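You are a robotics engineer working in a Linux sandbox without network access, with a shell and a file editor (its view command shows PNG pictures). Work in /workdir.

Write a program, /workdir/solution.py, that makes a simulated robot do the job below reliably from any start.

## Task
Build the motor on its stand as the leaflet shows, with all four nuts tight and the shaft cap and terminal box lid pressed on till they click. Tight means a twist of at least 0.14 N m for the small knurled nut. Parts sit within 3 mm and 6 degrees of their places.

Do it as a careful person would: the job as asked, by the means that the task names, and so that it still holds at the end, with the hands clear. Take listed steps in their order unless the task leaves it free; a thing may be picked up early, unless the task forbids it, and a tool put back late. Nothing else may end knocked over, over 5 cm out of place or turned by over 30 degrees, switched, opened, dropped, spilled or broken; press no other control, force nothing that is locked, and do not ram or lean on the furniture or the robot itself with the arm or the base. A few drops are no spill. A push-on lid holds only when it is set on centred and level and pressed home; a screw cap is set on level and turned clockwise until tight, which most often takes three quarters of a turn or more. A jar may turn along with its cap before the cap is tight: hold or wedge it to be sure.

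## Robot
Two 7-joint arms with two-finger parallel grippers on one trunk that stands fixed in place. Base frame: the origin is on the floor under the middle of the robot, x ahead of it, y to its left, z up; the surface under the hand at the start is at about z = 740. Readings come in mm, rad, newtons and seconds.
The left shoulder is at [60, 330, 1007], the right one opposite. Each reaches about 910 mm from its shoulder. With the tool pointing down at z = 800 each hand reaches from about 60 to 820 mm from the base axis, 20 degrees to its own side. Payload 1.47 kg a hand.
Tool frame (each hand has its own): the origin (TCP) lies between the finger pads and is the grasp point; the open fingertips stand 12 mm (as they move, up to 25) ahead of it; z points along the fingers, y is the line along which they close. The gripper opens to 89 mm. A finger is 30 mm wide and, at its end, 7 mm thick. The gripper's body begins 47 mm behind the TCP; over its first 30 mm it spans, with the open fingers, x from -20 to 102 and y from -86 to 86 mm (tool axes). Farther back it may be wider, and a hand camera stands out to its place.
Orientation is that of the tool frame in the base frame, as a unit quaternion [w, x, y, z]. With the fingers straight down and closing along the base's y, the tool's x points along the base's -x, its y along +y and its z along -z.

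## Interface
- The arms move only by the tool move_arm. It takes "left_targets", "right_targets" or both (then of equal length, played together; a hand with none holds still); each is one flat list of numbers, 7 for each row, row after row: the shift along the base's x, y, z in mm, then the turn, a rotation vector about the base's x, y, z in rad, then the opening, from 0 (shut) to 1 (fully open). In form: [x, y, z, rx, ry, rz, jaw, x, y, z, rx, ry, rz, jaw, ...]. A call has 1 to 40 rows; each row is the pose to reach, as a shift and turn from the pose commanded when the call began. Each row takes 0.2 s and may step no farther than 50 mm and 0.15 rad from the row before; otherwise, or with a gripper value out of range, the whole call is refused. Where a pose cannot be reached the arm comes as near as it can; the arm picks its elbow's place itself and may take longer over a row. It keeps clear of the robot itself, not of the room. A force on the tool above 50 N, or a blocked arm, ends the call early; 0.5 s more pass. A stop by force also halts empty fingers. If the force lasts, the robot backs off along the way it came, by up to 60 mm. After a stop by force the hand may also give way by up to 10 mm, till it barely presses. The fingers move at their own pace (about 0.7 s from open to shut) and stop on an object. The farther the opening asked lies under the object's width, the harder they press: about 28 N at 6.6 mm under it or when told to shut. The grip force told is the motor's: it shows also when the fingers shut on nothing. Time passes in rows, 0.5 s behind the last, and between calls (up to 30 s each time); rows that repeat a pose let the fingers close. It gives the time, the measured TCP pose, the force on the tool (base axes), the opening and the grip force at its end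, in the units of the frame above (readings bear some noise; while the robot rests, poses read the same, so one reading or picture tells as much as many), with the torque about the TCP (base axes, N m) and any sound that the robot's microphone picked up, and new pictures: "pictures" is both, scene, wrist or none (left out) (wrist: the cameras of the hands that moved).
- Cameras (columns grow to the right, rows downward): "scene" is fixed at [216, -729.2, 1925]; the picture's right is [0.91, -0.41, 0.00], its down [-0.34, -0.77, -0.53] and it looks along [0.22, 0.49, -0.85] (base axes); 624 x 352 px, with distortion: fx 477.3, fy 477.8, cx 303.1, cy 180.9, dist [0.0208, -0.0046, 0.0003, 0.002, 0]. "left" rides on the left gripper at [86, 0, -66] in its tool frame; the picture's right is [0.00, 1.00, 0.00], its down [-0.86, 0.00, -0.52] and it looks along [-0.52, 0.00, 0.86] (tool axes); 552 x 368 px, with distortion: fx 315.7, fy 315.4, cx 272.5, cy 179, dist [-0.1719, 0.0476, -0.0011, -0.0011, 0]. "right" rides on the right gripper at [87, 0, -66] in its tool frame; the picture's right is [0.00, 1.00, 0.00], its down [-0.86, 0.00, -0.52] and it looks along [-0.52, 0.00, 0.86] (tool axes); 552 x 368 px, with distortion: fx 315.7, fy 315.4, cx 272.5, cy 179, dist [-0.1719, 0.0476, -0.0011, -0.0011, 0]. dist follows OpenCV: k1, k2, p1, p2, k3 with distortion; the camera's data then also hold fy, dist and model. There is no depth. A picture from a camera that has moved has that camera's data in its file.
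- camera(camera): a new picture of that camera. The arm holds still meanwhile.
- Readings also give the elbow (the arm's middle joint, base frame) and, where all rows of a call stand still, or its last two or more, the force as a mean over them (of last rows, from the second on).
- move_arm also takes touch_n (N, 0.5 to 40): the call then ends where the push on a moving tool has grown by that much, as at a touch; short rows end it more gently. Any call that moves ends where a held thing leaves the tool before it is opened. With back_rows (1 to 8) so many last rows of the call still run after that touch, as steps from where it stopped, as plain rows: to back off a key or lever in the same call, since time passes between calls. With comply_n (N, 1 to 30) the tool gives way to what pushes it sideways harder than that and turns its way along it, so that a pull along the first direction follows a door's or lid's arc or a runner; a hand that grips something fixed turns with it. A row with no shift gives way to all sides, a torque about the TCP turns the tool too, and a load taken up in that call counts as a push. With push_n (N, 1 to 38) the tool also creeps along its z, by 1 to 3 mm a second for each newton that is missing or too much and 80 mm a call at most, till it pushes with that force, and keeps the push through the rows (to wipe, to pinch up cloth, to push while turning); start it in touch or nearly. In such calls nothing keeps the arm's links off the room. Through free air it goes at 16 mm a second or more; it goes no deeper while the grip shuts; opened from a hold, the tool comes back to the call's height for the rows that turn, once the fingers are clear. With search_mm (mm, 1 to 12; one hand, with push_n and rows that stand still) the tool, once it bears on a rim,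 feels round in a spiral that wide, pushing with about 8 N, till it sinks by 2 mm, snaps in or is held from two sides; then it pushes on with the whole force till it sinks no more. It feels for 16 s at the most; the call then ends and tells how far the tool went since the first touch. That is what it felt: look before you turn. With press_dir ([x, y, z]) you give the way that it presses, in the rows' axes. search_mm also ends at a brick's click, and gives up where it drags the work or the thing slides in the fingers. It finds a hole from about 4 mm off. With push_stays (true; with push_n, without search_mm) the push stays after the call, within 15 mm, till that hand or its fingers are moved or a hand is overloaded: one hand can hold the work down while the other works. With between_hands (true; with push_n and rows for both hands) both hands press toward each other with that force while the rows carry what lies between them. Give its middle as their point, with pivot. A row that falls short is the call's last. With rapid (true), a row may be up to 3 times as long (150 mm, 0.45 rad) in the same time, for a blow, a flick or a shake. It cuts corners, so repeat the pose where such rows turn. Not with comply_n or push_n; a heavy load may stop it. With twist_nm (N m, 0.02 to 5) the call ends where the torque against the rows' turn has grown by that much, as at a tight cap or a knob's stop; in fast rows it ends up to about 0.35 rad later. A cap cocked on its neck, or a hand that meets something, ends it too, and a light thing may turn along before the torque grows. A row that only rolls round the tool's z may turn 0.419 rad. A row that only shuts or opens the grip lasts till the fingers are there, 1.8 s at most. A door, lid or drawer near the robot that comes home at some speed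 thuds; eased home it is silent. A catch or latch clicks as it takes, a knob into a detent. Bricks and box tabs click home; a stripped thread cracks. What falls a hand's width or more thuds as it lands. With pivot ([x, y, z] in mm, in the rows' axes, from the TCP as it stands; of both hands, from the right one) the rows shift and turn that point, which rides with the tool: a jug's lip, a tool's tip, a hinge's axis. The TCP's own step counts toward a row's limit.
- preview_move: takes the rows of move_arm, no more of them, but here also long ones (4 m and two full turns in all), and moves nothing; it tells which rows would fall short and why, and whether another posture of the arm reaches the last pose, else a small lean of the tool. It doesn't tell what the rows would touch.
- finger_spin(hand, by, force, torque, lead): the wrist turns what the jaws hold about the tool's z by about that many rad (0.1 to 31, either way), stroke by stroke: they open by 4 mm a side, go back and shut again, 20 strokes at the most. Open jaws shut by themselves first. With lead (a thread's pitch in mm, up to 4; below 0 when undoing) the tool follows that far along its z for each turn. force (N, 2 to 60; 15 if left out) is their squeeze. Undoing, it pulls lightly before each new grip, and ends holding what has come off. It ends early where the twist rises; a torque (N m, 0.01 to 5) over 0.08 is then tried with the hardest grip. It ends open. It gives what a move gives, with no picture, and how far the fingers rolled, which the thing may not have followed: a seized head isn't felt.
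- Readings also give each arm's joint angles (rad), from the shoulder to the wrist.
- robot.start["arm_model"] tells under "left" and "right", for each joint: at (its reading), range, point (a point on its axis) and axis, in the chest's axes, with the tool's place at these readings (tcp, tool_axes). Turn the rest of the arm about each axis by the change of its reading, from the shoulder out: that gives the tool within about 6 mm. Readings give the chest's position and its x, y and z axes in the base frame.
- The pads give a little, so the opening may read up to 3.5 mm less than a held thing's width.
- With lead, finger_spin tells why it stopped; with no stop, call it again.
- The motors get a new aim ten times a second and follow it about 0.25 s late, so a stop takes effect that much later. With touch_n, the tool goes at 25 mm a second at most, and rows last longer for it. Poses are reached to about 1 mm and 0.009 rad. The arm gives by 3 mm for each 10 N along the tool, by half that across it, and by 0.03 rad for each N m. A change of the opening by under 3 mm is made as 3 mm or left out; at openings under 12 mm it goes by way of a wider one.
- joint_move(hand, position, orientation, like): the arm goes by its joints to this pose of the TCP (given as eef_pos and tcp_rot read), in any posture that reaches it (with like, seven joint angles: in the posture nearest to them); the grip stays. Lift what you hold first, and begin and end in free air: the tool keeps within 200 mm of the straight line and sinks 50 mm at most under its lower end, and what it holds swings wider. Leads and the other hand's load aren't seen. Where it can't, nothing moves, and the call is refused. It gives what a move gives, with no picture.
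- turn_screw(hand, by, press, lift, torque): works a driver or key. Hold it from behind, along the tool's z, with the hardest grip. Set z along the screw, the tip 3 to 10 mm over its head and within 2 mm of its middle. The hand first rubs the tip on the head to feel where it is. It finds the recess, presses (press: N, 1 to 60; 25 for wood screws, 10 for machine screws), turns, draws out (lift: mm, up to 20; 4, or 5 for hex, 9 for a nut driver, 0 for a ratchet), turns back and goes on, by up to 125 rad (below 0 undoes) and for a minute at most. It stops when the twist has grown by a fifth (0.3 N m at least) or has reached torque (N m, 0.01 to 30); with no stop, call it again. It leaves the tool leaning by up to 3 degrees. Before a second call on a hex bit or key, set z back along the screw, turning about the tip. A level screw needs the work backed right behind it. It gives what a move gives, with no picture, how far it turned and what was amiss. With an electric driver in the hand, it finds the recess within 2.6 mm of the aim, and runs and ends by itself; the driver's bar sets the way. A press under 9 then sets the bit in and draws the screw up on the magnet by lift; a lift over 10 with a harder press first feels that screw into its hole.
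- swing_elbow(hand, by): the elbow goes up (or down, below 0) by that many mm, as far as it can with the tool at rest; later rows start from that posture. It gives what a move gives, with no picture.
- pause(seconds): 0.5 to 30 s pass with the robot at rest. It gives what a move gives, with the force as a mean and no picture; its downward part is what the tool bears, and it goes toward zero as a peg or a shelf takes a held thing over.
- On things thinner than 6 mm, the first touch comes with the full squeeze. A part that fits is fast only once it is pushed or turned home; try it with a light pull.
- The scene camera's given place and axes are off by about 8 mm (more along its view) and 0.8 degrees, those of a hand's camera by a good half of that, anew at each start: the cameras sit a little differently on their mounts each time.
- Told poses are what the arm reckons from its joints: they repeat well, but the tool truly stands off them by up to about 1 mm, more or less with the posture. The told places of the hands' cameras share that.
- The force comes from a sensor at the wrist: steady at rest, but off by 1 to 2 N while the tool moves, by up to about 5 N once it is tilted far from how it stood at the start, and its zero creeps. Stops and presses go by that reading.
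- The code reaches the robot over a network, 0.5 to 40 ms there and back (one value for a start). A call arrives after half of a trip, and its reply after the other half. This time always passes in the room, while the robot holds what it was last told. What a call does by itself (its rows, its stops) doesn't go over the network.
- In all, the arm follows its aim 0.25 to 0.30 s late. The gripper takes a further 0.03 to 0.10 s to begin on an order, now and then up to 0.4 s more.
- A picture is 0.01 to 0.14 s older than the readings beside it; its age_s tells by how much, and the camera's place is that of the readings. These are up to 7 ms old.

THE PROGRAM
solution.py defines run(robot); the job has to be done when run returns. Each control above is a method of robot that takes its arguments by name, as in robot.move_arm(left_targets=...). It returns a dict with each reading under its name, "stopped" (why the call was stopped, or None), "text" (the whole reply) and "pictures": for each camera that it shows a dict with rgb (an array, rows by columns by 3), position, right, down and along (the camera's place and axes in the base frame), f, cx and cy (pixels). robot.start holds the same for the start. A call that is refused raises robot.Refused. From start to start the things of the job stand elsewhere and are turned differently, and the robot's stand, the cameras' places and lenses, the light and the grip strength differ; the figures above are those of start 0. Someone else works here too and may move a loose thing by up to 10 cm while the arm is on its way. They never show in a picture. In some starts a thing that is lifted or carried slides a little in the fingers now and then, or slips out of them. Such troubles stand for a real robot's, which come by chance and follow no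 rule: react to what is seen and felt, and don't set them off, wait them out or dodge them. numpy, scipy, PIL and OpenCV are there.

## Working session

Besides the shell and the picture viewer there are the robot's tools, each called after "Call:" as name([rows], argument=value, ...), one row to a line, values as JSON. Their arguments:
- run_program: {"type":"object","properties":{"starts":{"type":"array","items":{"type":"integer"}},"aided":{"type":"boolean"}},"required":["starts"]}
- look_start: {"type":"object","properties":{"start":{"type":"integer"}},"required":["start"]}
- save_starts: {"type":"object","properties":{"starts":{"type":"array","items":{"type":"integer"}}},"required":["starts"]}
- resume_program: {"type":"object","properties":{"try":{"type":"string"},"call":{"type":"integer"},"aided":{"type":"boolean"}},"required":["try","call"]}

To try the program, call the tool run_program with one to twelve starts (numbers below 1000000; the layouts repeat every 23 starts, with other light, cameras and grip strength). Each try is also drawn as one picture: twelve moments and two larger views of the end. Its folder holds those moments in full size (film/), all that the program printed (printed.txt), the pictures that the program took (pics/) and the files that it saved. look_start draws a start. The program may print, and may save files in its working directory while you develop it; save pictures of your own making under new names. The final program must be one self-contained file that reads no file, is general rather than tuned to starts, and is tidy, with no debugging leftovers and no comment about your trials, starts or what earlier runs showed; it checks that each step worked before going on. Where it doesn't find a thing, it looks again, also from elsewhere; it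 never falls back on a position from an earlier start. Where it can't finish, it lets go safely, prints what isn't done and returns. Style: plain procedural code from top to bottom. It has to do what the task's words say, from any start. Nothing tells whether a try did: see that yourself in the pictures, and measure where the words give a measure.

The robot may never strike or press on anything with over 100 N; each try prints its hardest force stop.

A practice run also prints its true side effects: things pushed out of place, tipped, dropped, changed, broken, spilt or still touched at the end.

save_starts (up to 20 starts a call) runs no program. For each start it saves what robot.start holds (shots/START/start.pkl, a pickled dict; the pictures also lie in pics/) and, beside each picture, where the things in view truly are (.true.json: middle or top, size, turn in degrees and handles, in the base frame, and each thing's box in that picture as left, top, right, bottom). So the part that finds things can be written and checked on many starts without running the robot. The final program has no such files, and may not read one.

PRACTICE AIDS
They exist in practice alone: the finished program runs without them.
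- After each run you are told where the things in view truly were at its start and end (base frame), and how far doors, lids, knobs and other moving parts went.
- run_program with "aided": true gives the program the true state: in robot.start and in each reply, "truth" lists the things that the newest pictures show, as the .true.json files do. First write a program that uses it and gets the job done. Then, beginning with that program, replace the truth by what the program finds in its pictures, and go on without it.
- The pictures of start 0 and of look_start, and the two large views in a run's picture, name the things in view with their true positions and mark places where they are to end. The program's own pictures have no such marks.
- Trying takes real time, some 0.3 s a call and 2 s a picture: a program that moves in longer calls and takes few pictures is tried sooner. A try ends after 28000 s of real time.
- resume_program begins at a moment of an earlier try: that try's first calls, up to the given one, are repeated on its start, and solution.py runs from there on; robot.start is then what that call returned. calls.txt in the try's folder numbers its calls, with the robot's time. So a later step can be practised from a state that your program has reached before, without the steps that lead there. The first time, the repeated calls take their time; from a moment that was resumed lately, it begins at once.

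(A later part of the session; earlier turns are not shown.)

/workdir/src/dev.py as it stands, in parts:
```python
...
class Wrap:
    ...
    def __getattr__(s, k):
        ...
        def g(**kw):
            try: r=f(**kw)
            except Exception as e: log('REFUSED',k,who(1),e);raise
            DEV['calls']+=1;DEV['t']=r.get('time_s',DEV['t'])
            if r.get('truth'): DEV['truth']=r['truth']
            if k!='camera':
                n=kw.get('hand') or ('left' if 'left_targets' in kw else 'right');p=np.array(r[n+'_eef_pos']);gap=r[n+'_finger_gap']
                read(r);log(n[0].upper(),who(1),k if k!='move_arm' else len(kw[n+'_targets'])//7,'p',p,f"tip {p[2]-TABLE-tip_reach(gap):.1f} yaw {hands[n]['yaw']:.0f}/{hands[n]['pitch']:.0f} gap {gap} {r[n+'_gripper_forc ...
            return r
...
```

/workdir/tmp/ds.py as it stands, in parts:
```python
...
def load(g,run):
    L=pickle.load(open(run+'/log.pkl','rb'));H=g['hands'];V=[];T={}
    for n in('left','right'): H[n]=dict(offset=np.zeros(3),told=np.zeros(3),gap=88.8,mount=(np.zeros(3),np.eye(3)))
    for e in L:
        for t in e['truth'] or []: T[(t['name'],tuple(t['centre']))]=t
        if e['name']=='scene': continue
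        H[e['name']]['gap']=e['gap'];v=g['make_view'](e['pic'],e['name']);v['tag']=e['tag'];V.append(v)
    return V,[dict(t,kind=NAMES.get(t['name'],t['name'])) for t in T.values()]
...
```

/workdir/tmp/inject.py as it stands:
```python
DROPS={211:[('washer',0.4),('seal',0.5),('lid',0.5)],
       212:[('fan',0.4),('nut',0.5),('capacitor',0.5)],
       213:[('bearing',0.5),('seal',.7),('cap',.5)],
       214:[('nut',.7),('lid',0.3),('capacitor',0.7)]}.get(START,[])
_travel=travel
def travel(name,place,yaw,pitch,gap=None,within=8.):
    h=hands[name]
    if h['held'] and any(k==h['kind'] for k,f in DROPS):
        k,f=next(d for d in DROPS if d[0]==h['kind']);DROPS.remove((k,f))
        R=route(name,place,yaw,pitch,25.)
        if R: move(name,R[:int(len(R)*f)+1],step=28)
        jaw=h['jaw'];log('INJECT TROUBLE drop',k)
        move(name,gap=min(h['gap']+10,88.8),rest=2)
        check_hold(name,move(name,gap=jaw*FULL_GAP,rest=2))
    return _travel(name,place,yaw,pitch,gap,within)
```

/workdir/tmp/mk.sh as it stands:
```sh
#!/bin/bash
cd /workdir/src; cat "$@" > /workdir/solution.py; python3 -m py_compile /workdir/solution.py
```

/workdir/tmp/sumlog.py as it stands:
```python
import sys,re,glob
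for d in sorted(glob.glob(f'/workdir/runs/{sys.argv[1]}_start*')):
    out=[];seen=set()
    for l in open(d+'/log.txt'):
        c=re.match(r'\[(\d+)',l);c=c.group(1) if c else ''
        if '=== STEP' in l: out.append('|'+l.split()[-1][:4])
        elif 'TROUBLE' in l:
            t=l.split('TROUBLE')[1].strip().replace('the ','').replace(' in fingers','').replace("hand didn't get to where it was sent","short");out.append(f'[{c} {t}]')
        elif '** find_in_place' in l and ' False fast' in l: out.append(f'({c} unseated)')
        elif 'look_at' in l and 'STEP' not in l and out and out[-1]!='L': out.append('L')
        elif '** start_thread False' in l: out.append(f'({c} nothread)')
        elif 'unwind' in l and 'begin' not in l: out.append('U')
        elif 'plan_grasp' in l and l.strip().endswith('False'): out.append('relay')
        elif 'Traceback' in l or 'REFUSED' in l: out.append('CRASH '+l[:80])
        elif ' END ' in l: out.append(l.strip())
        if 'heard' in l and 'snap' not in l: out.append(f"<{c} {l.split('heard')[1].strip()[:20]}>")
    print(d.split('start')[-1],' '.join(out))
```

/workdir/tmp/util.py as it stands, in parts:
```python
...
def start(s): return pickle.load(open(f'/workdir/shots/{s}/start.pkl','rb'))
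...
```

Call:
run_program(starts=[1001,1002,1003,1004,1005,1006,1007,1008,1009,1010,1011,1012])

```text
start 1001: the program ran to its end; ended at 1063 s after 539 calls; force stops 0; side effects: none; picture: runs/028_start1001/film.png
truly, at the start (base frame, mm): motor flange stand middle [700.0, 110.0, 798.0], turned 0.0 degrees; preload washer middle [481.0, 202.0, 759.0], turned -66.0 degrees; ball bearing middle [719.0, 328.0, 744.0], turned -2.0 degrees; fan motor stator middle [633.0, 251.0, 762.0], turned 104.0 degrees; cage rotor middle [791.0, 413.0, 822.0], turned -69.0 degrees; brass spacer middle [489.0, 134.0, 744.0], turned 113.0 degrees; ball bearing middle [528.0, 427.0, 744.0], turned 66.0 degrees; rear end shield middle [576.0, -209.0, 757.0], turned -86.0 degrees; shaft seal middle [644.0, -100.0, 744.0], turned 44.0 degrees; cooling fan middle [768.0, -74.0, 752.0], turned -177.0 degrees; run capacitor middle [741.0, 243.0, 771.0], turned 100.0 degrees; small knurled nut middle [561.0, -40.0, 750.0], turned 108.0 degrees; small knurled nut middle [571.0, 15.0, 750.0], turned 16.0 degrees; small knurled nut middle [496.0, 7.0, 750.0], turned 87.0 degrees; small knurled nut middle [724.0, 5.0, 750.0], turned 6.0 degrees; shaft cap middle [641.0, -48.0, 747.0], turned -34.0 degrees
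truly, at the end (base frame, mm): motor flange stand middle [675.0, 110.0, 798.0], turned 0.0 degrees; fan motor stator middle [674.0, 110.0, 814.0], turned 90.0 degrees; rear end shield middle [674.0, 110.0, 841.0], turned -90.0 degrees; cooling fan middle [673.0, 111.0, 882.0], turned -157.0 degrees; run capacitor middle [604.0, 110.0, 819.0], turned -110.0 degrees; small knurled nut middle [641.0, 78.0, 858.0], turned 80.0 degrees; small knurled nut middle [705.0, 142.0, 858.0], turned -149.0 degrees; small knurled nut middle [641.0, 142.0, 858.0], turned -144.0 degrees; small knurled nut middle [705.0, 78.0, 858.0], turned 146.0 degrees; shaft cap middle [673.0, 111.0, 902.0], turned -17.0 degrees; terminal box lid middle [751.0, 110.0, 818.0], turned 0.0 degrees; washer rest middle [481.0, 202.0, 749.0], turned -66.0 degrees; short stepped mandrel middle [610.0, 670.0, 793.0], turned -90.0 degrees; red pole coil middle [625.0, -624.0, 752.0], turned 0.0 degrees

start 1002: the program ran to its end; ended at 872 s after 418 calls; force stops 0; side effects: none; picture: runs/028_start1002/film.png
truly, at the start (base frame, mm): motor flange stand middle [555.0, -3.0, 798.0], turned -97.0 degrees; preload washer middle [471.0, 194.0, 759.0], turned -69.0 degrees; ball bearing middle [548.0, 145.0, 744.0], turned -58.0 degrees; fan motor stator middle [446.0, 432.0, 762.0], turned 22.0 degrees; cage rotor middle [632.0, 210.0, 822.0], turned -81.0 degrees; brass spacer middle [418.0, -93.0, 744.0], turned -4.0 degrees; ball bearing middle [333.0, 183.0, 744.0], turned -148.0 degrees; rear end shield middle [479.0, -179.0, 757.0], turned 5.0 degrees; shaft seal middle [342.0, -245.0, 744.0], turned 158.0 degrees; cooling fan middle [613.0, -329.0, 752.0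], turned -46.0 degrees; run capacitor middle [381.0, 71.0, 771.0], turned 137.0 degrees; small knurled nut middle [704.0, -121.0, 750.0], turned -38.0 degrees; small knurled nut middle [521.0, -456.0, 750.0], turned 2.0 degrees; small knurled nut middle [459.0, -379.0, 750.0], turned 107.0 degrees; small knurled nut middle [500.0, -254.0, 750.0], turned 101.0 degrees; shaft cap middle [698.0, -244.0, 747.0], turned -62.0 degrees
truly, at the end (base frame, mm): motor flange stand middle [555.0, -3.0, 798.0], turned -97.0 degrees; fan motor stator middle [555.0, -1.0, 814.0], turned -97.0 degrees; rear end shield middle [555.0, -1.0, 841.0], turned -7.0 degrees; cooling fan middle [555.0, -1.0, 882.0], turned -8.0 degrees; run capacitor middle [564.0, 68.0, 819.0], turned -54.0 degrees; small knurled nut middle [583.0, -36.0, 858.0], turned -34.0 degrees; small knurled nut middle [591.0, 27.0, 858.0], turned 172.0 degrees; small knurled nut middle [519.0, -28.0, 858.0], turned -81.0 degrees; small knurled nut middle [527.0, 35.0, 858.0], turned -109.0 degrees; shaft cap middle [555.0, -1.0, 902.0], turned -40.0 degrees; terminal box lid middle [546.0, -78.0, 819.0], turned -97.0 degrees; short stepped mandrel middle [510.0, 570.0, 793.0], turned -90.0 degrees; washer rest middle [471.0, 194.0, 749.0], turned -69.0 degrees; rotor holder middle [632.0, 210.0, 765.0], turned -81.0 degrees

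start 1003: the program ran to its end; ended at 839 s after 397 calls; force stops 0; side effects: none; picture: runs/028_start1003/film.png
truly, at the start (base frame, mm): motor flange stand middle [516.0, -54.0, 798.0], turned -101.0 degrees; preload washer middle [345.0, 71.0, 759.0], turned -79.0 degrees; ball bearing middle [349.0, 185.0, 744.0], turned 88.0 degrees; fan motor stator middle [357.0, 355.0, 762.0], turned 177.0 degrees; cage rotor middle [520.0, 215.0, 822.0], turned -118.0 degrees; brass spacer middle [434.0, 343.0, 744.0], turned -109.0 degrees; ball bearing middle [384.0, -64.0, 744.0], turned 35.0 degrees; rear end shield middle [471.0, -257.0, 757.0], turned -154.0 degrees; shaft seal middle [524.0, -367.0, 744.0], turned 47.0 degrees; cooling fan middle [382.0, -412.0, 752.0], turned 45.0 degrees; run capacitor middle [650.0, -140.0, 771.0], turned 153.0 degrees; small knurled nut middle [314.0, -40.0, 750.0], turned -26.0 degrees; small knurled nut middle [604.0, -211.0, 750.0], turned 79.0 degrees; small knurled nut middle [298.0, -202.0, 750.0], turned -13.0 degrees; small knurled nut middle [545.0, -456.0, 750.0], turned -25.0 degrees; shaft cap middle [281.0, -123.0, 747.0], turned 109.0 degrees
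truly, at the end (base frame, mm): motor flange stand middle [516.0, -54.0, 798.0], turned -101.0 degrees; fan motor stator middle [516.0, -53.0, 814.0], turned 79.0 degrees; rear end shield middle [517.0, -52.0, 841.0], turned -101.0 degrees; cooling fan middle [516.0, -52.0, 882.0], turned 97.0 degrees; run capacitor middle [529.0, 16.0, 819.0], turned 157.0 degrees; small knurled nut middle [541.0, -89.0, 858.0], turned 154.0 degrees; small knurled nut middle [479.0, -77.0, 858.0], turned 108.0 degrees; terminal box lid middle [501.0, -128.0, 818.0], turned -101.0 degrees

start 1004: the program ran to its end; ended at 932 s after 447 calls; force stops 0; side effects: none; picture: runs/028_start1004/film.png
truly, at the start (base frame, mm): motor flange stand middle [587.0, 52.0, 798.0], turned -100.0 degrees; preload washer middle [447.0, 189.0, 759.0], turned -116.0 degrees; ball bearing middle [724.0, 209.0, 744.0], turned 157.0 degrees; fan motor stator middle [563.0, 266.0, 762.0], turned 11.0 degrees; cage rotor middle [731.0, 329.0, 822.0], turned -106.0 degrees; brass spacer middle [464.0, 292.0, 744.0], turned -129.0 degrees; ball bearing middle [447.0, 56.0, 744.0], turned -4.0 degrees; rear end shield middle [655.0, -157.0, 757.0], turned -95.0 degrees; shaft seal middle [469.0, -68.0, 744.0], turned 164.0 degrees; cooling fan middle [627.0, -277.0, 752.0], turned -17.0 degrees; run capacitor middle [575.0, 392.0, 771.0], turned 156.0 degrees; small knurled nut middle [508.0, -161.0, 750.0], turned -14.0 degrees; small knurled nut middle [773.0, -87.0, 750.0], turned 52.0 degrees; small knurled nut middle [535.0, -323.0, 750.0], turned 169.0 degrees; small knurled nut middle [463.0, -174.0, 750.0], turned 98.0 degrees; shaft cap middle [755.0, -181.0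, 747.0], turned -17.0 degrees
truly, at the end (base frame, mm): motor flange stand middle [587.0, 52.0, 798.0], turned -100.0 degrees; fan motor stator middle [588.0, 53.0, 814.0], turned -10.0 degrees; rear end shield middle [588.0, 53.0, 841.0], turned -100.0 degrees; cooling fan middle [588.0, 54.0, 882.0], turned 13.0 degrees; run capacitor middle [600.0, 122.0, 819.0], turned 11.0 degrees; small knurled nut middle [562.0, 91.0, 858.0], turned 152.0 degrees; small knurled nut middle [625.0, 79.0, 858.0], turned -4.0 degrees; small knurled nut middle [550.0, 28.0, 858.0], turned -27.0 degrees; shaft cap middle [588.0, 54.0, 902.0], turned 2.0 degrees; terminal box lid middle [574.0, -23.0, 818.0], turned -10.0 degrees; short stepped mandrel middle [560.0, 620.0, 793.0], turned -90.0 degrees; washer rest middle [447.0, 189.0, 749.0], turned -116.0 degrees; red pole coil middle [575.0, -674.0, 752.0], turned 0.0 degrees

start 1005: the program ran to its end; ended at 823 s after 369 calls; force stops 0; side effects: none; picture: runs/028_start1005/film.png
truly, at the start (base frame, mm): motor flange stand middle [607.0, 41.0, 798.0], turned 29.0 degrees; preload washer middle [516.0, 239.0, 759.0], turned -82.0 degrees; ball bearing middle [427.0, 43.0, 744.0], turned -178.0 degrees; fan motor stator middle [619.0, 223.0, 762.0], turned 102.0 degrees; cage rotor middle [786.0, 322.0, 822.0], turned -73.0 degrees; brass spacer middle [414.0, 166.0, 744.0], turned -16.0 degrees; ball bearing middle [598.0, 313.0, 744.0], turned -177.0 degrees; rear end shield middle [819.0, -257.0, 757.0], turned -90.0 degrees; shaft seal middle [399.0, -176.0, 744.0], turned 34.0 degrees; cooling fan middle [641.0, -145.0, 752.0], turned 40.0 degrees; run capacitor middle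 [412.0, 119.0, 771.0], turned 153.0 degrees; small knurled nut middle [478.0, -192.0, 750.0], turned -130.0 degrees; small knurled nut middle [550.0, -297.0, 750.0], turned 152.0 degrees; small knurled nut middle [492.0, -344.0, 750.0], turned 152.0 degrees; small knurled nut middle [500.0, -102.0, 750.0], turned -2.0 degrees; shaft cap middle [640.0, -299.0, 747.0], turned 9.0 degrees
truly, at the end (base frame, mm): motor flange stand middle [607.0, 41.0, 798.0], turned 29.0 degrees; fan motor stator middle [606.0, 41.0, 814.0], turned 120.0 degrees; rear end shield middle [605.0, 41.0, 841.0], turned -60.0 degrees; cooling fan middle [605.0, 40.0, 882.0], turned 54.0 degrees; run capacitor middle [412.0, 119.0, 771.0], turned 153.0 degrees; small knurled nut middle [593.0, -3.0, 858.0], turned 13.0 degrees; small knurled nut middle [649.0, 28.0, 858.0], turned -70.0 degrees; small knurled nut middle [562.0, 53.0, 858.0], turned -48.0 degrees; small knurled nut middle [617.0, 84.0, 858.0], turned 144.0 degrees; shaft cap middle [566.0, -79.0, 749.0], turned 88.0 degrees; terminal box lid middle [398.0, -109.0, 748.0], turned -118.0 degrees; washer rest middle [516.0, 239.0, 749.0], turned -82.0 degrees; red pole coil middle [575.0, -674.0, 752.0], turned 0.0 degrees
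Not done: cap, lid, capacitor (row 1 steps farther than a row can; nothing moved).

start 1006: the program ran to its end; ended at 563 s after 294 calls; force stops 0; side effects: none; picture: runs/028_start1006/film.png
truly, at the start (base frame, mm): motor flange stand middle [631.0, -29.0, 798.0], turned -91.0 degrees; preload washer middle [447.0, 146.0, 759.0], turned -65.0 degrees; ball bearing middle [513.0, -105.0, 744.0], turned -1.0 degrees; fan motor stator middle [613.0, 156.0, 762.0], turned -40.0 degrees; cage rotor middle [649.0, 288.0, 822.0], turned -117.0 degrees; brass spacer middle [464.0, 233.0, 744.0], turned -163.0 degrees; ball bearing middle [812.0, 185.0, 744.0], turned 39.0 degrees; rear end shield middle [837.0, -332.0, 757.0], turned 93.0 degrees; shaft seal middle [727.0, -260.0, 744.0], turned -15.0 degrees; cooling fan middle [553.0, -301.0, 752.0], turned 20.0 degrees; run capacitor middle [612.0, -193.0, 771.0], turned 120.0 degrees; small knurled nut middle [423.0, -365.0, 750.0], turned 93.0 degrees; small knurled nut middle [516.0, 55.0, 750.0], turned -30.0 degrees; small knurled nut middle [429.0, -51.0, 750.0], turned -59.0 degrees; small knurled nut middle [731.0, -332.0, 750.0], turned 46.0 degrees; shaft cap middle [540.0, -207.0, 747.0], turned -92.0 degrees
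truly, at the end (base frame, mm): motor flange stand middle [631.0, -29.0, 798.0], turned -91.0 degrees; preload washer middle [440.0, 168.0, 749.0], turned -82.0 degrees; ball bearing middle [513.0, -105.0, 744.0], turned -1.0 degrees; fan motor stator middle [613.0, 156.0, 762.0], turned -40.0 degrees; cage rotor middle [649.0, 288.0, 822.0], turned -117.0 degrees; brass spacer middle [464.0, 233.0, 744.0], turned -163.0 degrees; ball bearing middle [812.0, 185.0, 744.0], turned 39.0 degrees; rear end shield middle [837.0, -332.0, 757.0], turned 93.0 degrees; shaft seal middle [727.0, -260.0, 744.0], turned -15.0 degrees; cooling fan middle [553.0, -301.0, 752.0], turned 20.0 degrees; run capacitor middle [612.0, -193.0, 771.0], turned 120.0 degrees; small knurled nut middle [423.0, -365.0, 750.0], turned 93.0 degrees; small knurled nut middle [516.0, 55.0, 750.0], turned -30.0 degrees; small knurled nut middle [429.0, -51.0, 750.0], turned -59.0 degrees; small knurled nut middle [731.0, -332.0, 750.0], turned 46.0 degrees; shaft cap middle [540.0, -207.0, 747.0], turned -92.0 degrees
Not done: washer, bearing, stator, rotor, spacer, bearing, shield, nut, nut, nut, nut, seal, fan, cap, lid, capacitor (the fingers met something beside the washer).

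start 1007: the program ran to its end; ended at 1129 s after 531 calls; force stops 0; side effects: none; picture: runs/028_start1007/film.png
truly, at the start (base frame, mm): motor flange stand middle [590.0, 59.0, 798.0], turned 166.0 degrees; preload washer middle [375.0, 280.0, 759.0], turned -92.0 degrees; ball bearing middle [666.0, 191.0, 744.0], turned 19.0 degrees; fan motor stator middle [401.0, 48.0, 762.0], turned 166.0 degrees; cage rotor middle [528.0, 426.0, 822.0], turned -67.0 degrees; brass spacer middle [508.0, 340.0, 744.0], turned -59.0 degrees; ball bearing middle [592.0, 255.0, 744.0], turned -170.0 degrees; rear end shield middle [507.0, -103.0, 757.0], turned 128.0 degrees; shaft seal middle [407.0, -87.0, 744.0], turned 55.0 degrees; cooling fan middle [542.0, -234.0, 752.0], turned -70.0 degrees; run capacitor middle [500.0, 269.0, 771.0], turned 48.0 degrees; small knurled nut middle [379.0, -163.0, 750.0], turned 161.0 degrees; small knurled nut middle [613.0, -139.0, 750.0], turned -107.0 degrees; small knurled nut middle [502.0, -321.0, 750.0], turned 137.0 degrees; small knurled nut middle [445.0, -247.0, 750.0], turned -86.0 degrees; shaft cap middle [461.0, -319.0, 747.0], turned 98.0 degrees
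truly, at the end (base frame, mm): motor flange stand middle [590.0, 59.0, 798.0], turned 166.0 degrees; fan motor stator middle [592.0, 58.0, 814.0], turned 165.0 degrees; rear end shield middle [591.0, 59.0, 841.0], turned 166.0 degrees; cooling fan middle [592.0, 58.0, 882.0], turned -40.0 degrees; run capacitor middle [659.0, 41.0, 819.0], turned -146.0 degrees; small knurled nut middle [631.0, 82.0, 858.0], turned -119.0 degrees; small knurled nut middle [615.0, 20.0, 858.0], turned -61.0 degrees; shaft cap middle [592.0, 59.0, 902.0], turned -135.0 degrees; rotor holder middle [528.0, 426.0, 765.0], turned -67.0 degrees; washer rest middle [375.0, 280.0, 749.0], turned -92.0 degrees; red pole coil middle [525.0, -624.0, 752.0], turned 0.0 degrees; red pole coil middle [613.0, -624.0, 752.0], turned -10.0 degrees; green pole coil middle [525.0, -712.0, 752.0], turned 170.0 degrees

start 1008: the program ran to its end; ended at 864 s after 400 calls; force stops 0; side effects: none; picture: runs/028_start1008/film.png
truly, at the start (base frame, mm): motor flange stand middle [633.0, -11.0, 798.0], turned -89.0 degrees; preload washer middle [508.0, 143.0, 759.0], turned -108.0 degrees; ball bearing middle [544.0, 357.0, 744.0], turned 16.0 degrees; fan motor stator middle [549.0, 263.0, 762.0], turned 127.0 degrees; cage rotor middle [674.0, 255.0, 822.0], turned -101.0 degrees; brass spacer middle [604.0, 363.0, 744.0], turned 94.0 degrees; ball bearing middle [427.0, 97.0, 744.0], turned 12.0 degrees; rear end shield middle [570.0, -197.0, 757.0], turned 105.0 degrees; shaft seal middle [524.0, -305.0, 744.0], turned -113.0 degrees; cooling fan middle [649.0, -336.0, 752.0], turned 31.0 degrees; run capacitor middle [766.0, -28.0, 771.0], turned 155.0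 degrees; small knurled nut middle [528.0, -105.0, 750.0], turned -127.0 degrees; small knurled nut middle [482.0, -128.0, 750.0], turned -139.0 degrees; small knurled nut middle [524.0, 54.0, 750.0], turned -51.0 degrees; small knurled nut middle [487.0, 5.0, 750.0], turned 163.0 degrees; shaft cap middle [475.0, -300.0, 747.0], turned -122.0 degrees
truly, at the end (base frame, mm): motor flange stand middle [633.0, -11.0, 798.0], turned -89.0 degrees; fan motor stator middle [633.0, -8.0, 814.0], turned -179.0 degrees; rear end shield middle [634.0, -8.0, 841.0], turned 91.0 degrees; run capacitor middle [633.0, 60.0, 819.0], turned -174.0 degrees; small knurled nut middle [666.0, -41.0, 858.0], turned -158.0 degrees; small knurled nut middle [665.0, 23.0, 858.0], turned 32.0 degrees; small knurled nut middle [601.0, 23.0, 858.0], turned -151.0 degrees; small knurled nut middle [602.0, -41.0, 858.0], turned -104.0 degrees; shaft cap middle [633.0, -9.0, 902.0], turned -91.0 degrees; terminal box lid middle [634.0, -87.0, 818.0], turned 1.0 degrees; short stepped mandrel middle [610.0, 570.0, 793.0], turned -90.0 degrees; washer rest middle [508.0, 143.0, 749.0], turned -108.0 degrees; rotor holder middle [674.0, 255.0, 765.0], turned -101.0 degrees

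start 1009: the program ran to its end; ended at 1024 s after 399 calls; force stops 0; side effects: none; picture: runs/028_start1009/film.png
truly, at the start (base frame, mm): motor flange stand middle [479.0, -8.0, 798.0], turned 37.0 degrees; preload washer middle [386.0, 184.0, 759.0], turned -85.0 degrees; ball bearing middle [443.0, 352.0, 744.0], turned 147.0 degrees; fan motor stator middle [506.0, 183.0, 762.0], turned 44.0 degrees; cage rotor middle [528.0, 315.0, 822.0], turned -84.0 degrees; brass spacer middle [720.0, 108.0, 744.0], turned -38.0 degrees; ball bearing middle [352.0, 344.0, 744.0], turned 39.0 degrees; rear end shield middle [436.0, -200.0, 757.0], turned 145.0 degrees; shaft seal middle [451.0, -432.0, 744.0], turned 6.0 degrees; cooling fan middle [480.0, -351.0, 752.0], turned 69.0 degrees; run capacitor middle [672.0, 203.0, 771.0], turned -177.0 degrees; small knurled nut middle [325.0, -243.0, 750.0], turned -20.0 degrees; small knurled nut middle [336.0, -180.0, 750.0], turned 123.0 degrees; small knurled nut middle [628.0, -298.0, 750.0], turned 44.0 degrees; small knurled nut middle [702.0, -252.0, 750.0], turned -28.0 degrees; shaft cap middle [600.0, -407.0, 747.0], turned -85.0 degrees
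truly, at the end (base frame, mm): motor flange stand middle [479.0, -8.0, 798.0], turned 37.0 degrees; fan motor stator middle [478.0, -9.0, 814.0], turned 37.0 degrees; rear end shield middle [478.0, -9.0, 841.0], turned 127.0 degrees; cooling fan middle [478.0, -9.0, 882.0], turned 106.0 degrees; run capacitor middle [423.0, -51.0, 819.0], turned -170.0 degrees; small knurled nut middle [472.0, -54.0, 858.0], turned -143.0 degrees; small knurled nut middle [484.0, 36.0, 858.0], turned 165.0 degrees; small knurled nut middle [433.0, -3.0, 858.0], turned -140.0 degrees; small knurled nut middle [523.0, -15.0, 858.0], turned 159.0 degrees; shaft cap middle [478.0, -9.0, 902.0], turned -32.0 degrees; terminal box lid middle [540.0, 38.0, 818.0], turned 127.0 degrees; short stepped mandrel middle [510.0, 570.0, 793.0], turned -90.0 degrees; rotor holder middle [528.0, 315.0, 765.0], turned -84.0 degrees; washer rest middle [386.0, 184.0, 749.0], turned -85.0 degrees

start 1010: the program ran to its end; ended at 862 s after 374 calls; force stops 0; side effects: none; picture: runs/028_start1010/film.png
truly, at the start (base frame, mm): motor flange stand middle [504.0, 80.0, 798.0], turned -180.0 degrees; preload washer middle [361.0, 277.0, 759.0], turned -91.0 degrees; ball bearing middle [339.0, 468.0, 744.0], turned 155.0 degrees; fan motor stator middle [587.0, 239.0, 762.0], turned -82.0 degrees; cage rotor middle [501.0, 424.0, 822.0], turned -118.0 degrees; brass spacer middle [474.0, 306.0, 744.0], turned -33.0 degrees; ball bearing middle [439.0, 193.0, 744.0], turned -64.0 degrees; rear end shield middle [400.0, -93.0, 757.0], turned -89.0 degrees; shaft seal middle [508.0, -245.0, 744.0], turned -162.0 degrees; cooling fan middle [692.0, -224.0, 752.0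], turned -74.0 degrees; run capacitor middle [678.0, -2.0, 771.0], turned -142.0 degrees; small knurled nut middle [571.0, -58.0, 750.0], turned 71.0 degrees; small knurled nut middle [330.0, 56.0, 750.0], turned 119.0 degrees; small knurled nut middle [565.0, -330.0, 750.0], turned 5.0 degrees; small knurled nut middle [646.0, -128.0, 750.0], turned -156.0 degrees; shaft cap middle [422.0, -206.0, 747.0], turned 35.0 degrees
truly, at the end (base frame, mm): motor flange stand middle [504.0, 80.0, 798.0], turned -180.0 degrees; fan motor stator middle [507.0, 80.0, 814.0], turned -179.0 degrees; rear end shield middle [507.0, 80.0, 841.0], turned -90.0 degrees; cooling fan middle [507.0, 81.0, 882.0], turned -43.0 degrees; run capacitor middle [576.0, 81.0, 819.0], turned 23.0 degrees; small knurled nut middle [475.0, 48.0, 858.0], turned 70.0 degrees; small knurled nut middle [538.0, 113.0, 858.0], turned -35.0 degrees; small knurled nut middle [539.0, 49.0, 858.0], turned -164.0 degrees; small knurled nut middle [474.0, 112.0, 858.0], turned -83.0 degrees; shaft cap middle [507.0, 81.0, 902.0], turned 66.0 degrees; terminal box lid middle [428.0, 80.0, 818.0], turned -180.0 degrees; rotor holder middle [501.0, 424.0, 765.0], turned -118.0 degrees; washer rest middle [361.0, 277.0, 749.0], turned -91.0 degrees; short stepped mandrel middle [510.0, 670.0, 793.0], turned -90.0 degrees; red pole coil middle [525.0, -624.0, 752.0], turned 0.0 degrees; red pole coil middle [613.0, -624.0, 752.0], turned -10.0 degrees

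start 1011: the program ran to its end; ended at 895 s after 422 calls; force stops 0; side effects: none; picture: runs/028_start1011/film.png
truly, at the start (base frame, mm): motor flange stand middle [569.0, -71.0, 798.0], turned -91.0 degrees; preload washer middle [474.0, 167.0, 759.0], turned -94.0 degrees; ball bearing middle [394.0, 178.0, 744.0], turned 103.0 degrees; fan motor stator middle [371.0, -33.0, 762.0], turned 78.0 degrees; cage rotor middle [658.0, 163.0, 822.0], turned -69.0 degrees; brass spacer middle [375.0, 133.0, 744.0], turned -63.0 degrees; ball bearing middle [491.0, 264.0, 744.0], turned 172.0 degrees; rear end shield middle [420.0, -174.0, 757.0], turned 134.0 degrees; shaft seal middle [561.0, -347.0, 744.0], turned -174.0 degrees; cooling fan middle [720.0, -217.0, 752.0], turned 16.0 degrees; run capacitor middle [695.0, -22.0, 771.0], turned 144.0 degrees; small knurled nut middle [681.0, -477.0, 750.0], turned -67.0 degrees; small knurled nut middle [358.0, 54.0, 750.0], turned -125.0 degrees; small knurled nut middle [389.0, -302.0, 750.0], turned 17.0 degrees; small knurled nut middle [438.0, -428.0, 750.0], turned 36.0 degrees; shaft cap middle [500.0, -474.0, 747.0], turned 31.0 degrees
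truly, at the end (base frame, mm): motor flange stand middle [569.0, -71.0, 798.0], turned -91.0 degrees; fan motor stator middle [569.0, -69.0, 814.0], turned 180.0 degrees; rear end shield middle [569.0, -68.0, 841.0], turned 179.0 degrees; cooling fan middle [569.0, -68.0, 882.0], turned 33.0 degrees; run capacitor middle [570.0, 1.0, 819.0], turned -140.0 degrees; small knurled nut middle [601.0, -37.0, 858.0], turned 66.0 degrees; small knurled nut middle [601.0, -101.0, 858.0], turned -34.0 degrees; small knurled nut middle [537.0, -36.0, 858.0], turned 174.0 degrees; small knurled nut middle [537.0, -100.0, 858.0], turned 167.0 degrees; shaft cap middle [569.0, -68.0, 902.0], turned 76.0 degrees; terminal box lid middle [568.0, -147.0, 818.0], turned -91.0 degrees; short stepped mandrel middle [560.0, 520.0, 793.0], turned -90.0 degrees; washer rest middle [474.0, 167.0, 749.0], turned -94.0 degrees

start 1012: the program ran to its end; ended at 881 s after 426 calls; force stops 0; side effects: none; picture: runs/028_start1012/film.png
truly, at the start (base frame, mm): motor flange stand middle [532.0, -7.0, 798.0], turned -86.0 degrees; preload washer middle [364.0, 53.0, 759.0], turned -65.0 degrees; ball bearing middle [665.0, -63.0, 744.0], turned -139.0 degrees; fan motor stator middle [585.0, 172.0, 762.0], turned 61.0 degrees; cage rotor middle [628.0, 298.0, 822.0], turned -103.0 degrees; brass spacer middle [621.0, 440.0, 744.0], turned 35.0 degrees; ball bearing middle [424.0, 223.0, 744.0], turned 170.0 degrees; rear end shield middle [387.0, -159.0, 757.0], turned -176.0 degrees; shaft seal middle [366.0, -253.0, 744.0], turned 4.0 degrees; cooling fan middle [555.0, -246.0, 752.0], turned 121.0 degrees; run capacitor middle [414.0, -61.0, 771.0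], turned -111.0 degrees; small knurled nut middle [528.0, -384.0, 750.0], turned -127.0 degrees; small knurled nut middle [702.0, -213.0, 750.0], turned -128.0 degrees; small knurled nut middle [411.0, -386.0, 750.0], turned -30.0 degrees; small knurled nut middle [350.0, -398.0, 750.0], turned 97.0 degrees; shaft cap middle [459.0, -155.0, 747.0], turned -1.0 degrees
truly, at the end (base frame, mm): motor flange stand middle [532.0, -7.0, 798.0], turned -86.0 degrees; fan motor stator middle [532.0, -5.0, 814.0], turned 94.0 degrees; cage rotor middle [532.0, -5.0, 830.0], turned -132.0 degrees; ball bearing middle [532.0, -5.0, 850.0], turned 157.0 degrees; rear end shield middle [532.0, -5.0, 841.0], turned -176.0 degrees; cooling fan middle [532.0, -5.0, 882.0], turned 142.0 degrees; run capacitor middle [527.0, 64.0, 819.0], turned 87.0 degrees; small knurled nut middle [498.0, 25.0, 858.0], turned 37.0 degrees; small knurled nut middle [502.0, -39.0, 858.0], turned 92.0 degrees; shaft cap middle [532.0, -5.0, 902.0], turned 2.0 degrees; terminal box lid middle [537.0, -83.0, 818.0], turned -86.0 degrees; short stepped mandrel middle [510.0, 570.0, 793.0], turned -90.0 degrees; rotor holder middle [627.0, 299.0, 765.0], turned -103.0 degrees
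```

```bash
cd /workdir; ls runs/028_start1005 runs/028_start1005/pics | head -20; ls runs/028_start1005/pics | tail -12; tail -25 runs/028_start1005/calls.txt; ls runs/028_start1006/pics | grep png | sed -n 18,40p
```

```text
runs/028_start1005:
calls.txt
film
film.png
pics
printed.txt
solution.py

runs/028_start1005/pics:
000_left.json
000_left.png
000_right.json
000_right.png
000_scene.json
000_scene.png
005_right.json
005_right.png
007_right.json
007_right.png
010_right.json
387_right.json
387_right.png
389_right.json
389_right.png
399_right.json
399_right.png
402_right.json
402_right.png
405_left.json
405_left.png
408_right.json
408_right.png
344 764.1 s camera
345 766.0 s move_arm
346 767.0 s move_arm
347 768.4 s move_arm
348 769.6 s move_arm
349 770.8 s move_arm
350 774.5 s move_arm
351 775.7 s move_arm
352 777.2 s move_arm
353 781.0 s move_arm
354 781.1 s camera
355 786.3 s move_arm
356 786.4 s camera
357 790.3 s move_arm
358 796.0 s move_arm
359 796.1 s camera
360 802.0 s move_arm
361 807.0 s move_arm
362 807.0 s camera
363 809.4 s move_arm
364 810.6 s move_arm
365 812.5 s move_arm
366 813.9 s move_arm
367 819.4 s move_arm
368 822.6 s move_arm
041_left.png
044_left.png
047_left.png
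059_left.png
061_left.png
064_left.png
066_left.png
068_left.png
072_right.png
076_left.png
078_left.png
086_left.png
088_left.png
091_left.png
095_left.png
097_left.png
104_left.png
107_left.png
109_left.png
111_left.png
116_left.png
118_left.png
127_left.png
```

```bash
cd /workdir; cat > tmp/pm.py <<'EOF'
import cv2,numpy as np,sys,glob
d=f'/workdir/runs/{sys.argv[1]}/pics/'
fs=sorted(f for f in glob.glob(d+'*.png') if 'scene' not in f)
idx=[int(a) for a in sys.argv[2:]]
ims=[]
for i in idx:
    im=cv2.resize(cv2.imread(fs[i])[::-1,::-1],(552,368));cv2.putText(im,fs[i].split('/')[-1],(5,20),0,.6,(0,255,255),2);ims.append(im)
while len(ims)%3: ims.append(0*ims[0])
cv2.imwrite('/workdir/tmp/o.jpg',np.vstack([np.hstack(ims[i:i+3]) for i in range(0,len(ims),3)]))
EOF
python3 tmp/pm.py 028_start1005 -6 -5 -4 -3 -2 -1; cp tmp/o.jpg tmp/o2.jpg;  python3 tmp/pm.py 028_start1006 18 19 20 21 22 23
```

```text
(no output)
```

View /workdir/tmp/o2.jpg

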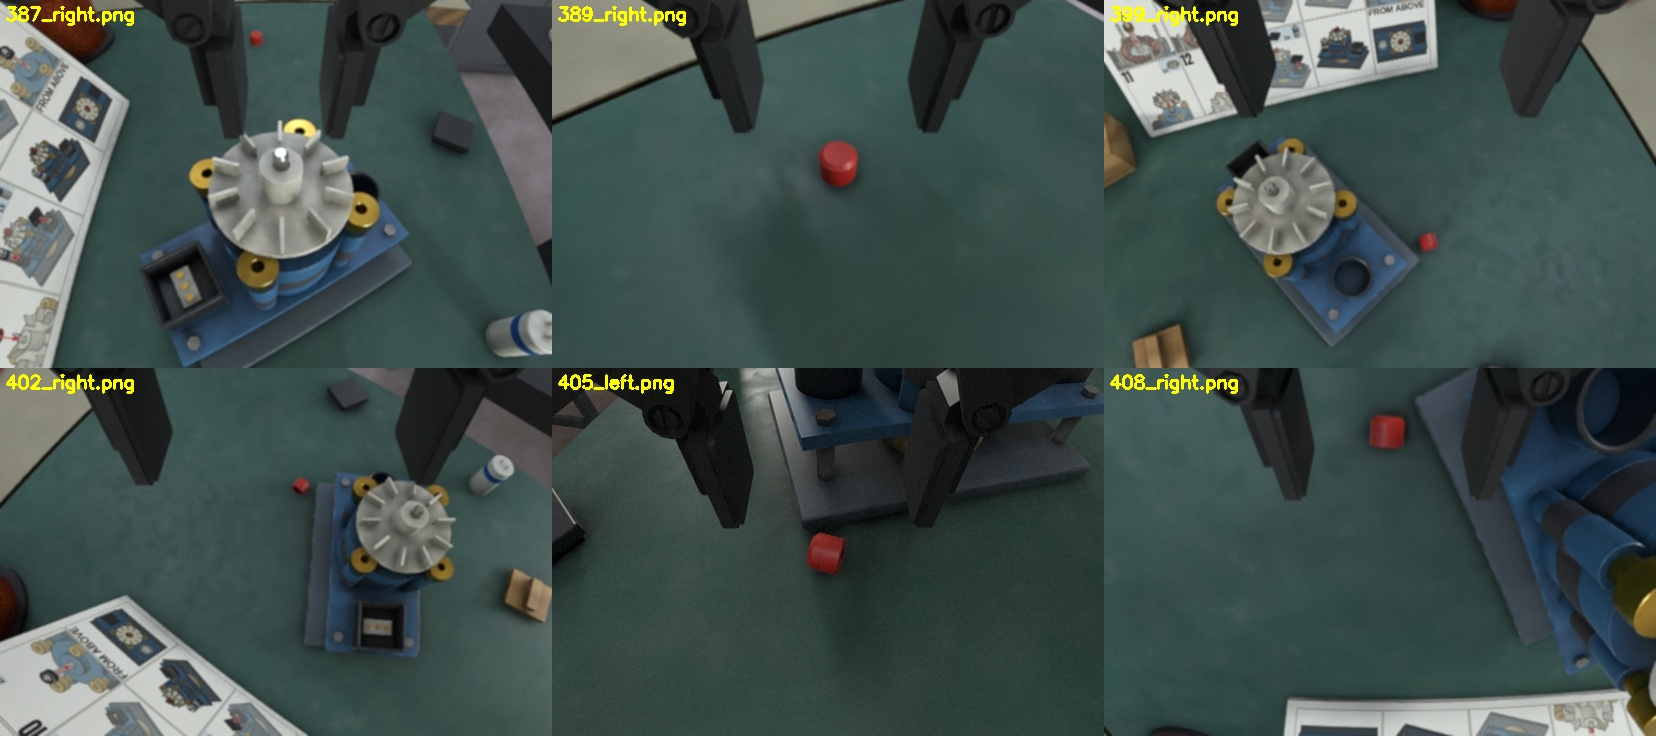

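View /workdir/tmp/o.jpg

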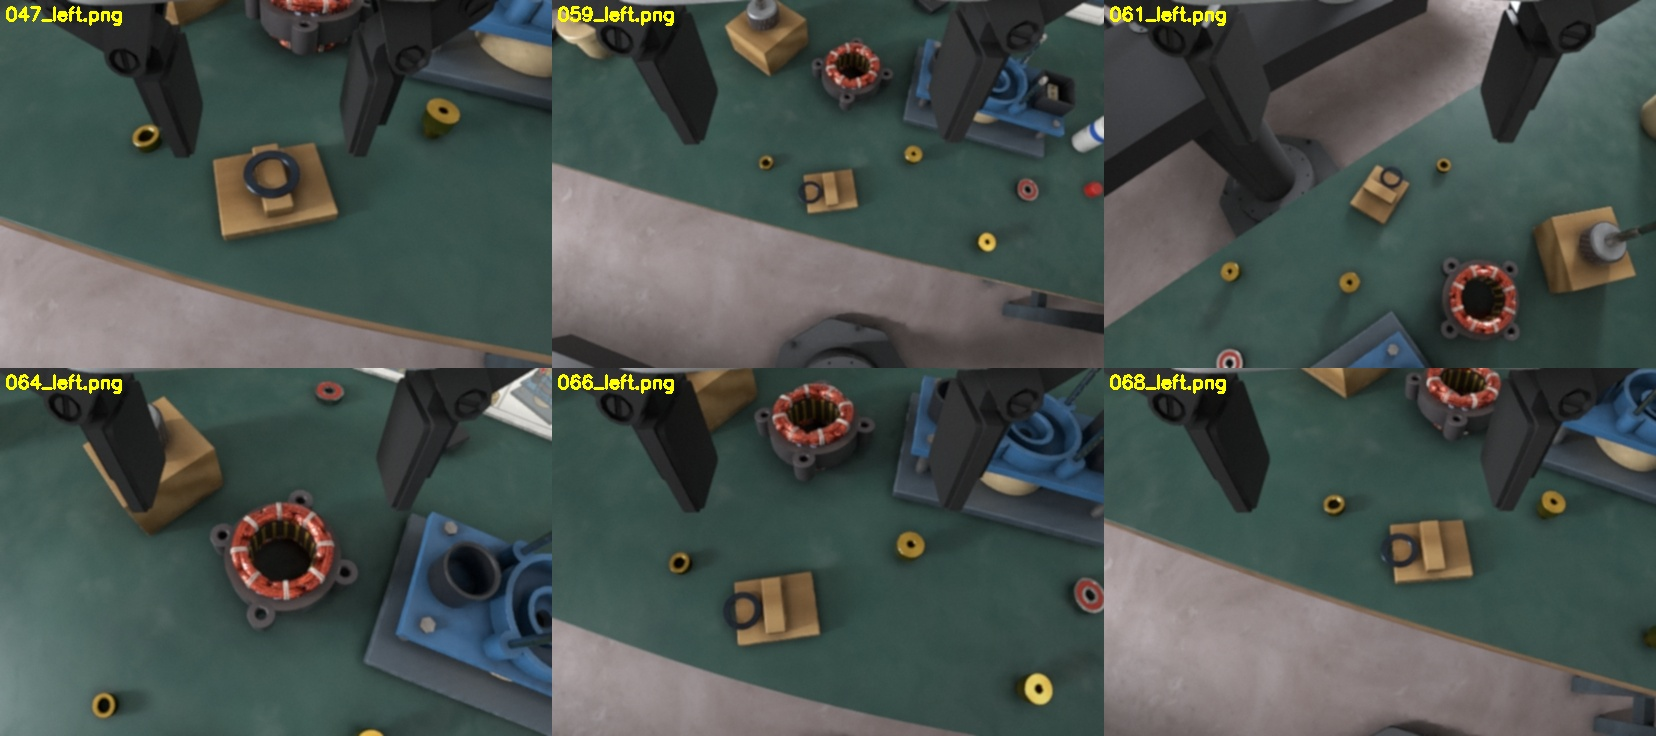

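```bash
cd /workdir; cat runs/028_start1005/printed.txt | head; python3 - <<'EOF'
import json,glob,numpy as np
for n in ('405_left','408_right'):
    j=json.load(open(f'/workdir/runs/028_start1005/pics/{n}.json'));print({k:j[k] for k in j if k in('position','right','down','along')})
EOF
cd src; ../tmp/mk.sh [0-9]*.py dev.py; sed -i "s/except Exception as e: log('REFUSED',k,who(1),e);raise/except Exception as e: log('REFUSED',k,who(1),e,{a:np.round(b,2)[:14].tolist() for a,b in kw.items() if 'targets' in a});raise/" dev.py; ../tmp/mk.sh [0-9]*.py dev.py
```

```text
Not done: cap, lid, capacitor (row 1 steps farther than a row can; nothing moved).
{'position': [587.9, -162.8, 874.8], 'right': [-0.9667, -0.2559, -0.0045], 'down': [-0.2212, 0.8264, 0.5177], 'along': [-0.1287, 0.5015, -0.8555]}
{'position': [542.7, -79.4, 924.2], 'right': [0.0068, -1.0, -0.001], 'down': [-0.8741, -0.0054, -0.4857], 'along': [0.4857, 0.0042, -0.8741]}
```

Call:
run_program(starts=[1005,1006], aided=true)

```text
start 1005: the program ran to its end; ended at 877 s after 400 calls; force stops 0; side effects: none; picture: runs/029_start1005/film.png
truly, at the start (base frame, mm): motor flange stand middle [607.0, 41.0, 798.0], turned 29.0 degrees; preload washer middle [516.0, 239.0, 759.0], turned -82.0 degrees; ball bearing middle [427.0, 43.0, 744.0], turned -178.0 degrees; fan motor stator middle [619.0, 223.0, 762.0], turned 102.0 degrees; cage rotor middle [786.0, 322.0, 822.0], turned -73.0 degrees; brass spacer middle [414.0, 166.0, 744.0], turned -16.0 degrees; ball bearing middle [598.0, 313.0, 744.0], turned -177.0 degrees; rear end shield middle [819.0, -257.0, 757.0], turned -90.0 degrees; shaft seal middle [399.0, -176.0, 744.0], turned 34.0 degrees; cooling fan middle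 [641.0, -145.0, 752.0], turned 40.0 degrees; run capacitor middle [412.0, 119.0, 771.0], turned 153.0 degrees; small knurled nut middle [478.0, -192.0, 750.0], turned -130.0 degrees; small knurled nut middle [550.0, -297.0, 750.0], turned 152.0 degrees; small knurled nut middle [492.0, -344.0, 750.0], turned 152.0 degrees; small knurled nut middle [500.0, -102.0, 750.0], turned -2.0 degrees; shaft cap middle [640.0, -299.0, 747.0], turned 9.0 degrees
truly, at the end (base frame, mm): motor flange stand middle [607.0, 41.0, 798.0], turned 29.0 degrees; fan motor stator middle [606.0, 40.0, 814.0], turned 120.0 degrees; rear end shield middle [605.0, 41.0, 841.0], turned -61.0 degrees; cooling fan middle [605.0, 40.0, 882.0], turned 55.0 degrees; run capacitor middle [545.0, 7.0, 819.0], turned 2.0 degrees; small knurled nut middle [593.0, -3.0, 858.0], turned 11.0 degrees; small knurled nut middle [649.0, 28.0, 858.0], turned -69.0 degrees; small knurled nut middle [562.0, 53.0, 858.0], turned -20.0 degrees; small knurled nut middle [617.0, 84.0, 858.0], turned 144.0 degrees; shaft cap middle [605.0, 40.0, 902.0], turned 39.0 degrees; terminal box lid middle [673.0, 79.0, 818.0], turned 30.0 degrees; short stepped mandrel middle [560.0, 620.0, 793.0], turned -90.0 degrees; washer rest middle [516.0, 239.0, 749.0], turned -82.0 degrees; red pole coil middle [575.0, -674.0, 752.0], turned 0.0 degrees

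start 1006: the program ran to its end; ended at 911 s after 422 calls; force stops 0; side effects: none; picture: runs/029_start1006/film.png
truly, at the start (base frame, mm): motor flange stand middle [631.0, -29.0, 798.0], turned -91.0 degrees; preload washer middle [447.0, 146.0, 759.0], turned -65.0 degrees; ball bearing middle [513.0, -105.0, 744.0], turned -1.0 degrees; fan motor stator middle [613.0, 156.0, 762.0], turned -40.0 degrees; cage rotor middle [649.0, 288.0, 822.0], turned -117.0 degrees; brass spacer middle [464.0, 233.0, 744.0], turned -163.0 degrees; ball bearing middle [812.0, 185.0, 744.0], turned 39.0 degrees; rear end shield middle [837.0, -332.0, 757.0], turned 93.0 degrees; shaft seal middle [727.0, -260.0, 744.0], turned -15.0 degrees; cooling fan middle [553.0, -301.0, 752.0], turned 20.0 degrees; run capacitor middle [612.0, -193.0, 771.0], turned 120.0 degrees; small knurled nut middle [423.0, -365.0, 750.0], turned 93.0 degrees; small knurled nut middle [516.0, 55.0, 750.0], turned -30.0 degrees; small knurled nut middle [429.0, -51.0, 750.0], turned -59.0 degrees; small knurled nut middle [731.0, -332.0, 750.0], turned 46.0 degrees; shaft cap middle [540.0, -207.0, 747.0], turned -92.0 degrees
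truly, at the end (base frame, mm): motor flange stand middle [631.0, -29.0, 798.0], turned -91.0 degrees; fan motor stator middle [631.0, -26.0, 814.0], turned -1.0 degrees; rear end shield middle [631.0, -26.0, 841.0], turned 89.0 degrees; cooling fan middle [631.0, -26.0, 882.0], turned 50.0 degrees; run capacitor middle [632.0, 43.0, 819.0], turned -61.0 degrees; small knurled nut middle [663.0, 5.0, 858.0], turned -146.0 degrees; small knurled nut middle [662.0, -59.0, 858.0], turned 88.0 degrees; small knurled nut middle [599.0, 6.0, 858.0], turned 70.0 degrees; small knurled nut middle [598.0, -58.0, 858.0], turned 164.0 degrees; shaft cap middle [631.0, -26.0, 902.0], turned -79.0 degrees; terminal box lid middle [630.0, -105.0, 818.0], turned 179.0 degrees; short stepped mandrel middle [610.0, 570.0, 793.0], turned -90.0 degrees; rotor holder middle [649.0, 288.0, 765.0], turned -117.0 degrees; washer rest middle [447.0, 146.0, 749.0], turned -65.0 degrees
```

```bash
cd /workdir; python3 tmp/sumlog.py 029; grep -n REFUSED runs/029_start1005/log.txt
```

```text
1005 |wash |bear |stat |roto |spac |bear |shie relay |nut |nut |nut |nut |seal |fan |cap |lid |capa [400 t877 w1618] END 16
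1006 |wash |bear |stat |roto |spac |bear relay |shie relay |nut |nut |nut |nut |seal |fan |cap |lid relay |capa [422 t911 w1619] END 16
```

```bash
cd /workdir; cat > solution.py <<'EOF'
def run(robot):
    print(robot.start["text"])
EOF
```

```text
(no output)
```

Call:
resume_program(try="028_start1005", call=364)

```text
start 1005: the program ran to its end; ended at 811 s after 0 calls; force stops 0; side effects: none; picture: runs/030_start1005/film.png
truly, at the start (base frame, mm): motor flange stand middle [607.0, 41.0, 798.0], turned 29.0 degrees; preload washer middle [516.0, 239.0, 759.0], turned -82.0 degrees; ball bearing middle [427.0, 43.0, 744.0], turned -178.0 degrees; fan motor stator middle [619.0, 223.0, 762.0], turned 102.0 degrees; cage rotor middle [786.0, 322.0, 822.0], turned -73.0 degrees; brass spacer middle [414.0, 166.0, 744.0], turned -16.0 degrees; ball bearing middle [598.0, 313.0, 744.0], turned -177.0 degrees; rear end shield middle [819.0, -257.0, 757.0], turned -90.0 degrees; shaft seal middle [399.0, -176.0, 744.0], turned 34.0 degrees; cooling fan middle [641.0, -145.0, 752.0], turned 40.0 degrees; run capacitor middle [412.0, 119.0, 771.0], turned 153.0 degrees; small knurled nut middle [478.0, -192.0, 750.0], turned -130.0 degrees; small knurled nut middle [550.0, -297.0, 750.0], turned 152.0 degrees; small knurled nut middle [492.0, -344.0, 750.0], turned 152.0 degrees; small knurled nut middle [500.0, -102.0, 750.0], turned -2.0 degrees; shaft cap middle [640.0, -299.0, 747.0], turned 9.0 degrees
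truly, at the end (base frame, mm): motor flange stand middle [607.0, 41.0, 798.0], turned 29.0 degrees; preload washer middle [605.0, 40.0, 789.0], turned -70.0 degrees; ball bearing middle [606.0, 40.0, 794.0], turned 153.0 degrees; fan motor stator middle [606.0, 41.0, 814.0], turned 120.0 degrees; cage rotor middle [606.0, 40.0, 830.0], turned -105.0 degrees; brass spacer middle [605.0, 40.0, 841.0], turned -17.0 degrees; ball bearing middle [605.0, 40.0, 850.0], turned 151.0 degrees; rear end shield middle [605.0, 41.0, 841.0], turned -60.0 degrees; cooling fan middle [605.0, 40.0, 882.0], turned 54.0 degrees; run capacitor middle [412.0, 119.0, 771.0], turned 153.0 degrees; small knurled nut middle [593.0, -3.0, 858.0], turned 13.0 degrees; small knurled nut middle [649.0, 28.0, 858.0], turned -70.0 degrees; small knurled nut middle [562.0, 53.0, 858.0], turned -48.0 degrees; small knurled nut middle [617.0, 84.0, 858.0], turned 144.0 degrees; shaft cap middle [566.0, -79.0, 749.0], turned 88.0 degrees; terminal box lid middle [398.0, -109.0, 748.0], turned -118.0 degrees
time_s: 810.6
left_eef_pos: [400.4, 419.6, 1058.8]
left_tcp_rot: [0.001, 0.983, -0.183, 0.0]
left_force: [-0.3, -0.2, -0.4]
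left_ft_torque: [0.07, -0.04, 0.02]
left_finger_gap: 60.5
left_gripper_force: 0.1
left_joint angles: [0.34, -0.496, -0.469, 2.189, -0.218, 1.407, -0.41]
left_elbow: [-24.9, 384.9, 1286.9]
right_eef_pos: [554.0, -78.5, 794.1]
right_tcp_rot: [0.014, 0.865, -0.027, 0.501]
right_force: [-0.7, 0.1, 0.0]
right_ft_torque: [-0.02, 0.01, 0.0]
right_finger_gap: 28.4
right_gripper_force: 0.1
right_joint angles: [-1.312, -1.318, 1.887, 2.417, -0.318, -0.466, 1.728]
right_elbow: [34.9, -38.9, 1064.1]
right joints allow a turn about the tool's z of: [3.142, -5.76]
chest position: [-0.2, -0.0, 1007.0]
chest axes: [[1.0, 0.0, 0.0], [0.0, 1.0, 0.0], [0.0, 0.0, 1.0]]
```

```bash
cd /workdir; cp tmp/clean_v1.py solution.py
```

```text
(no output)
```

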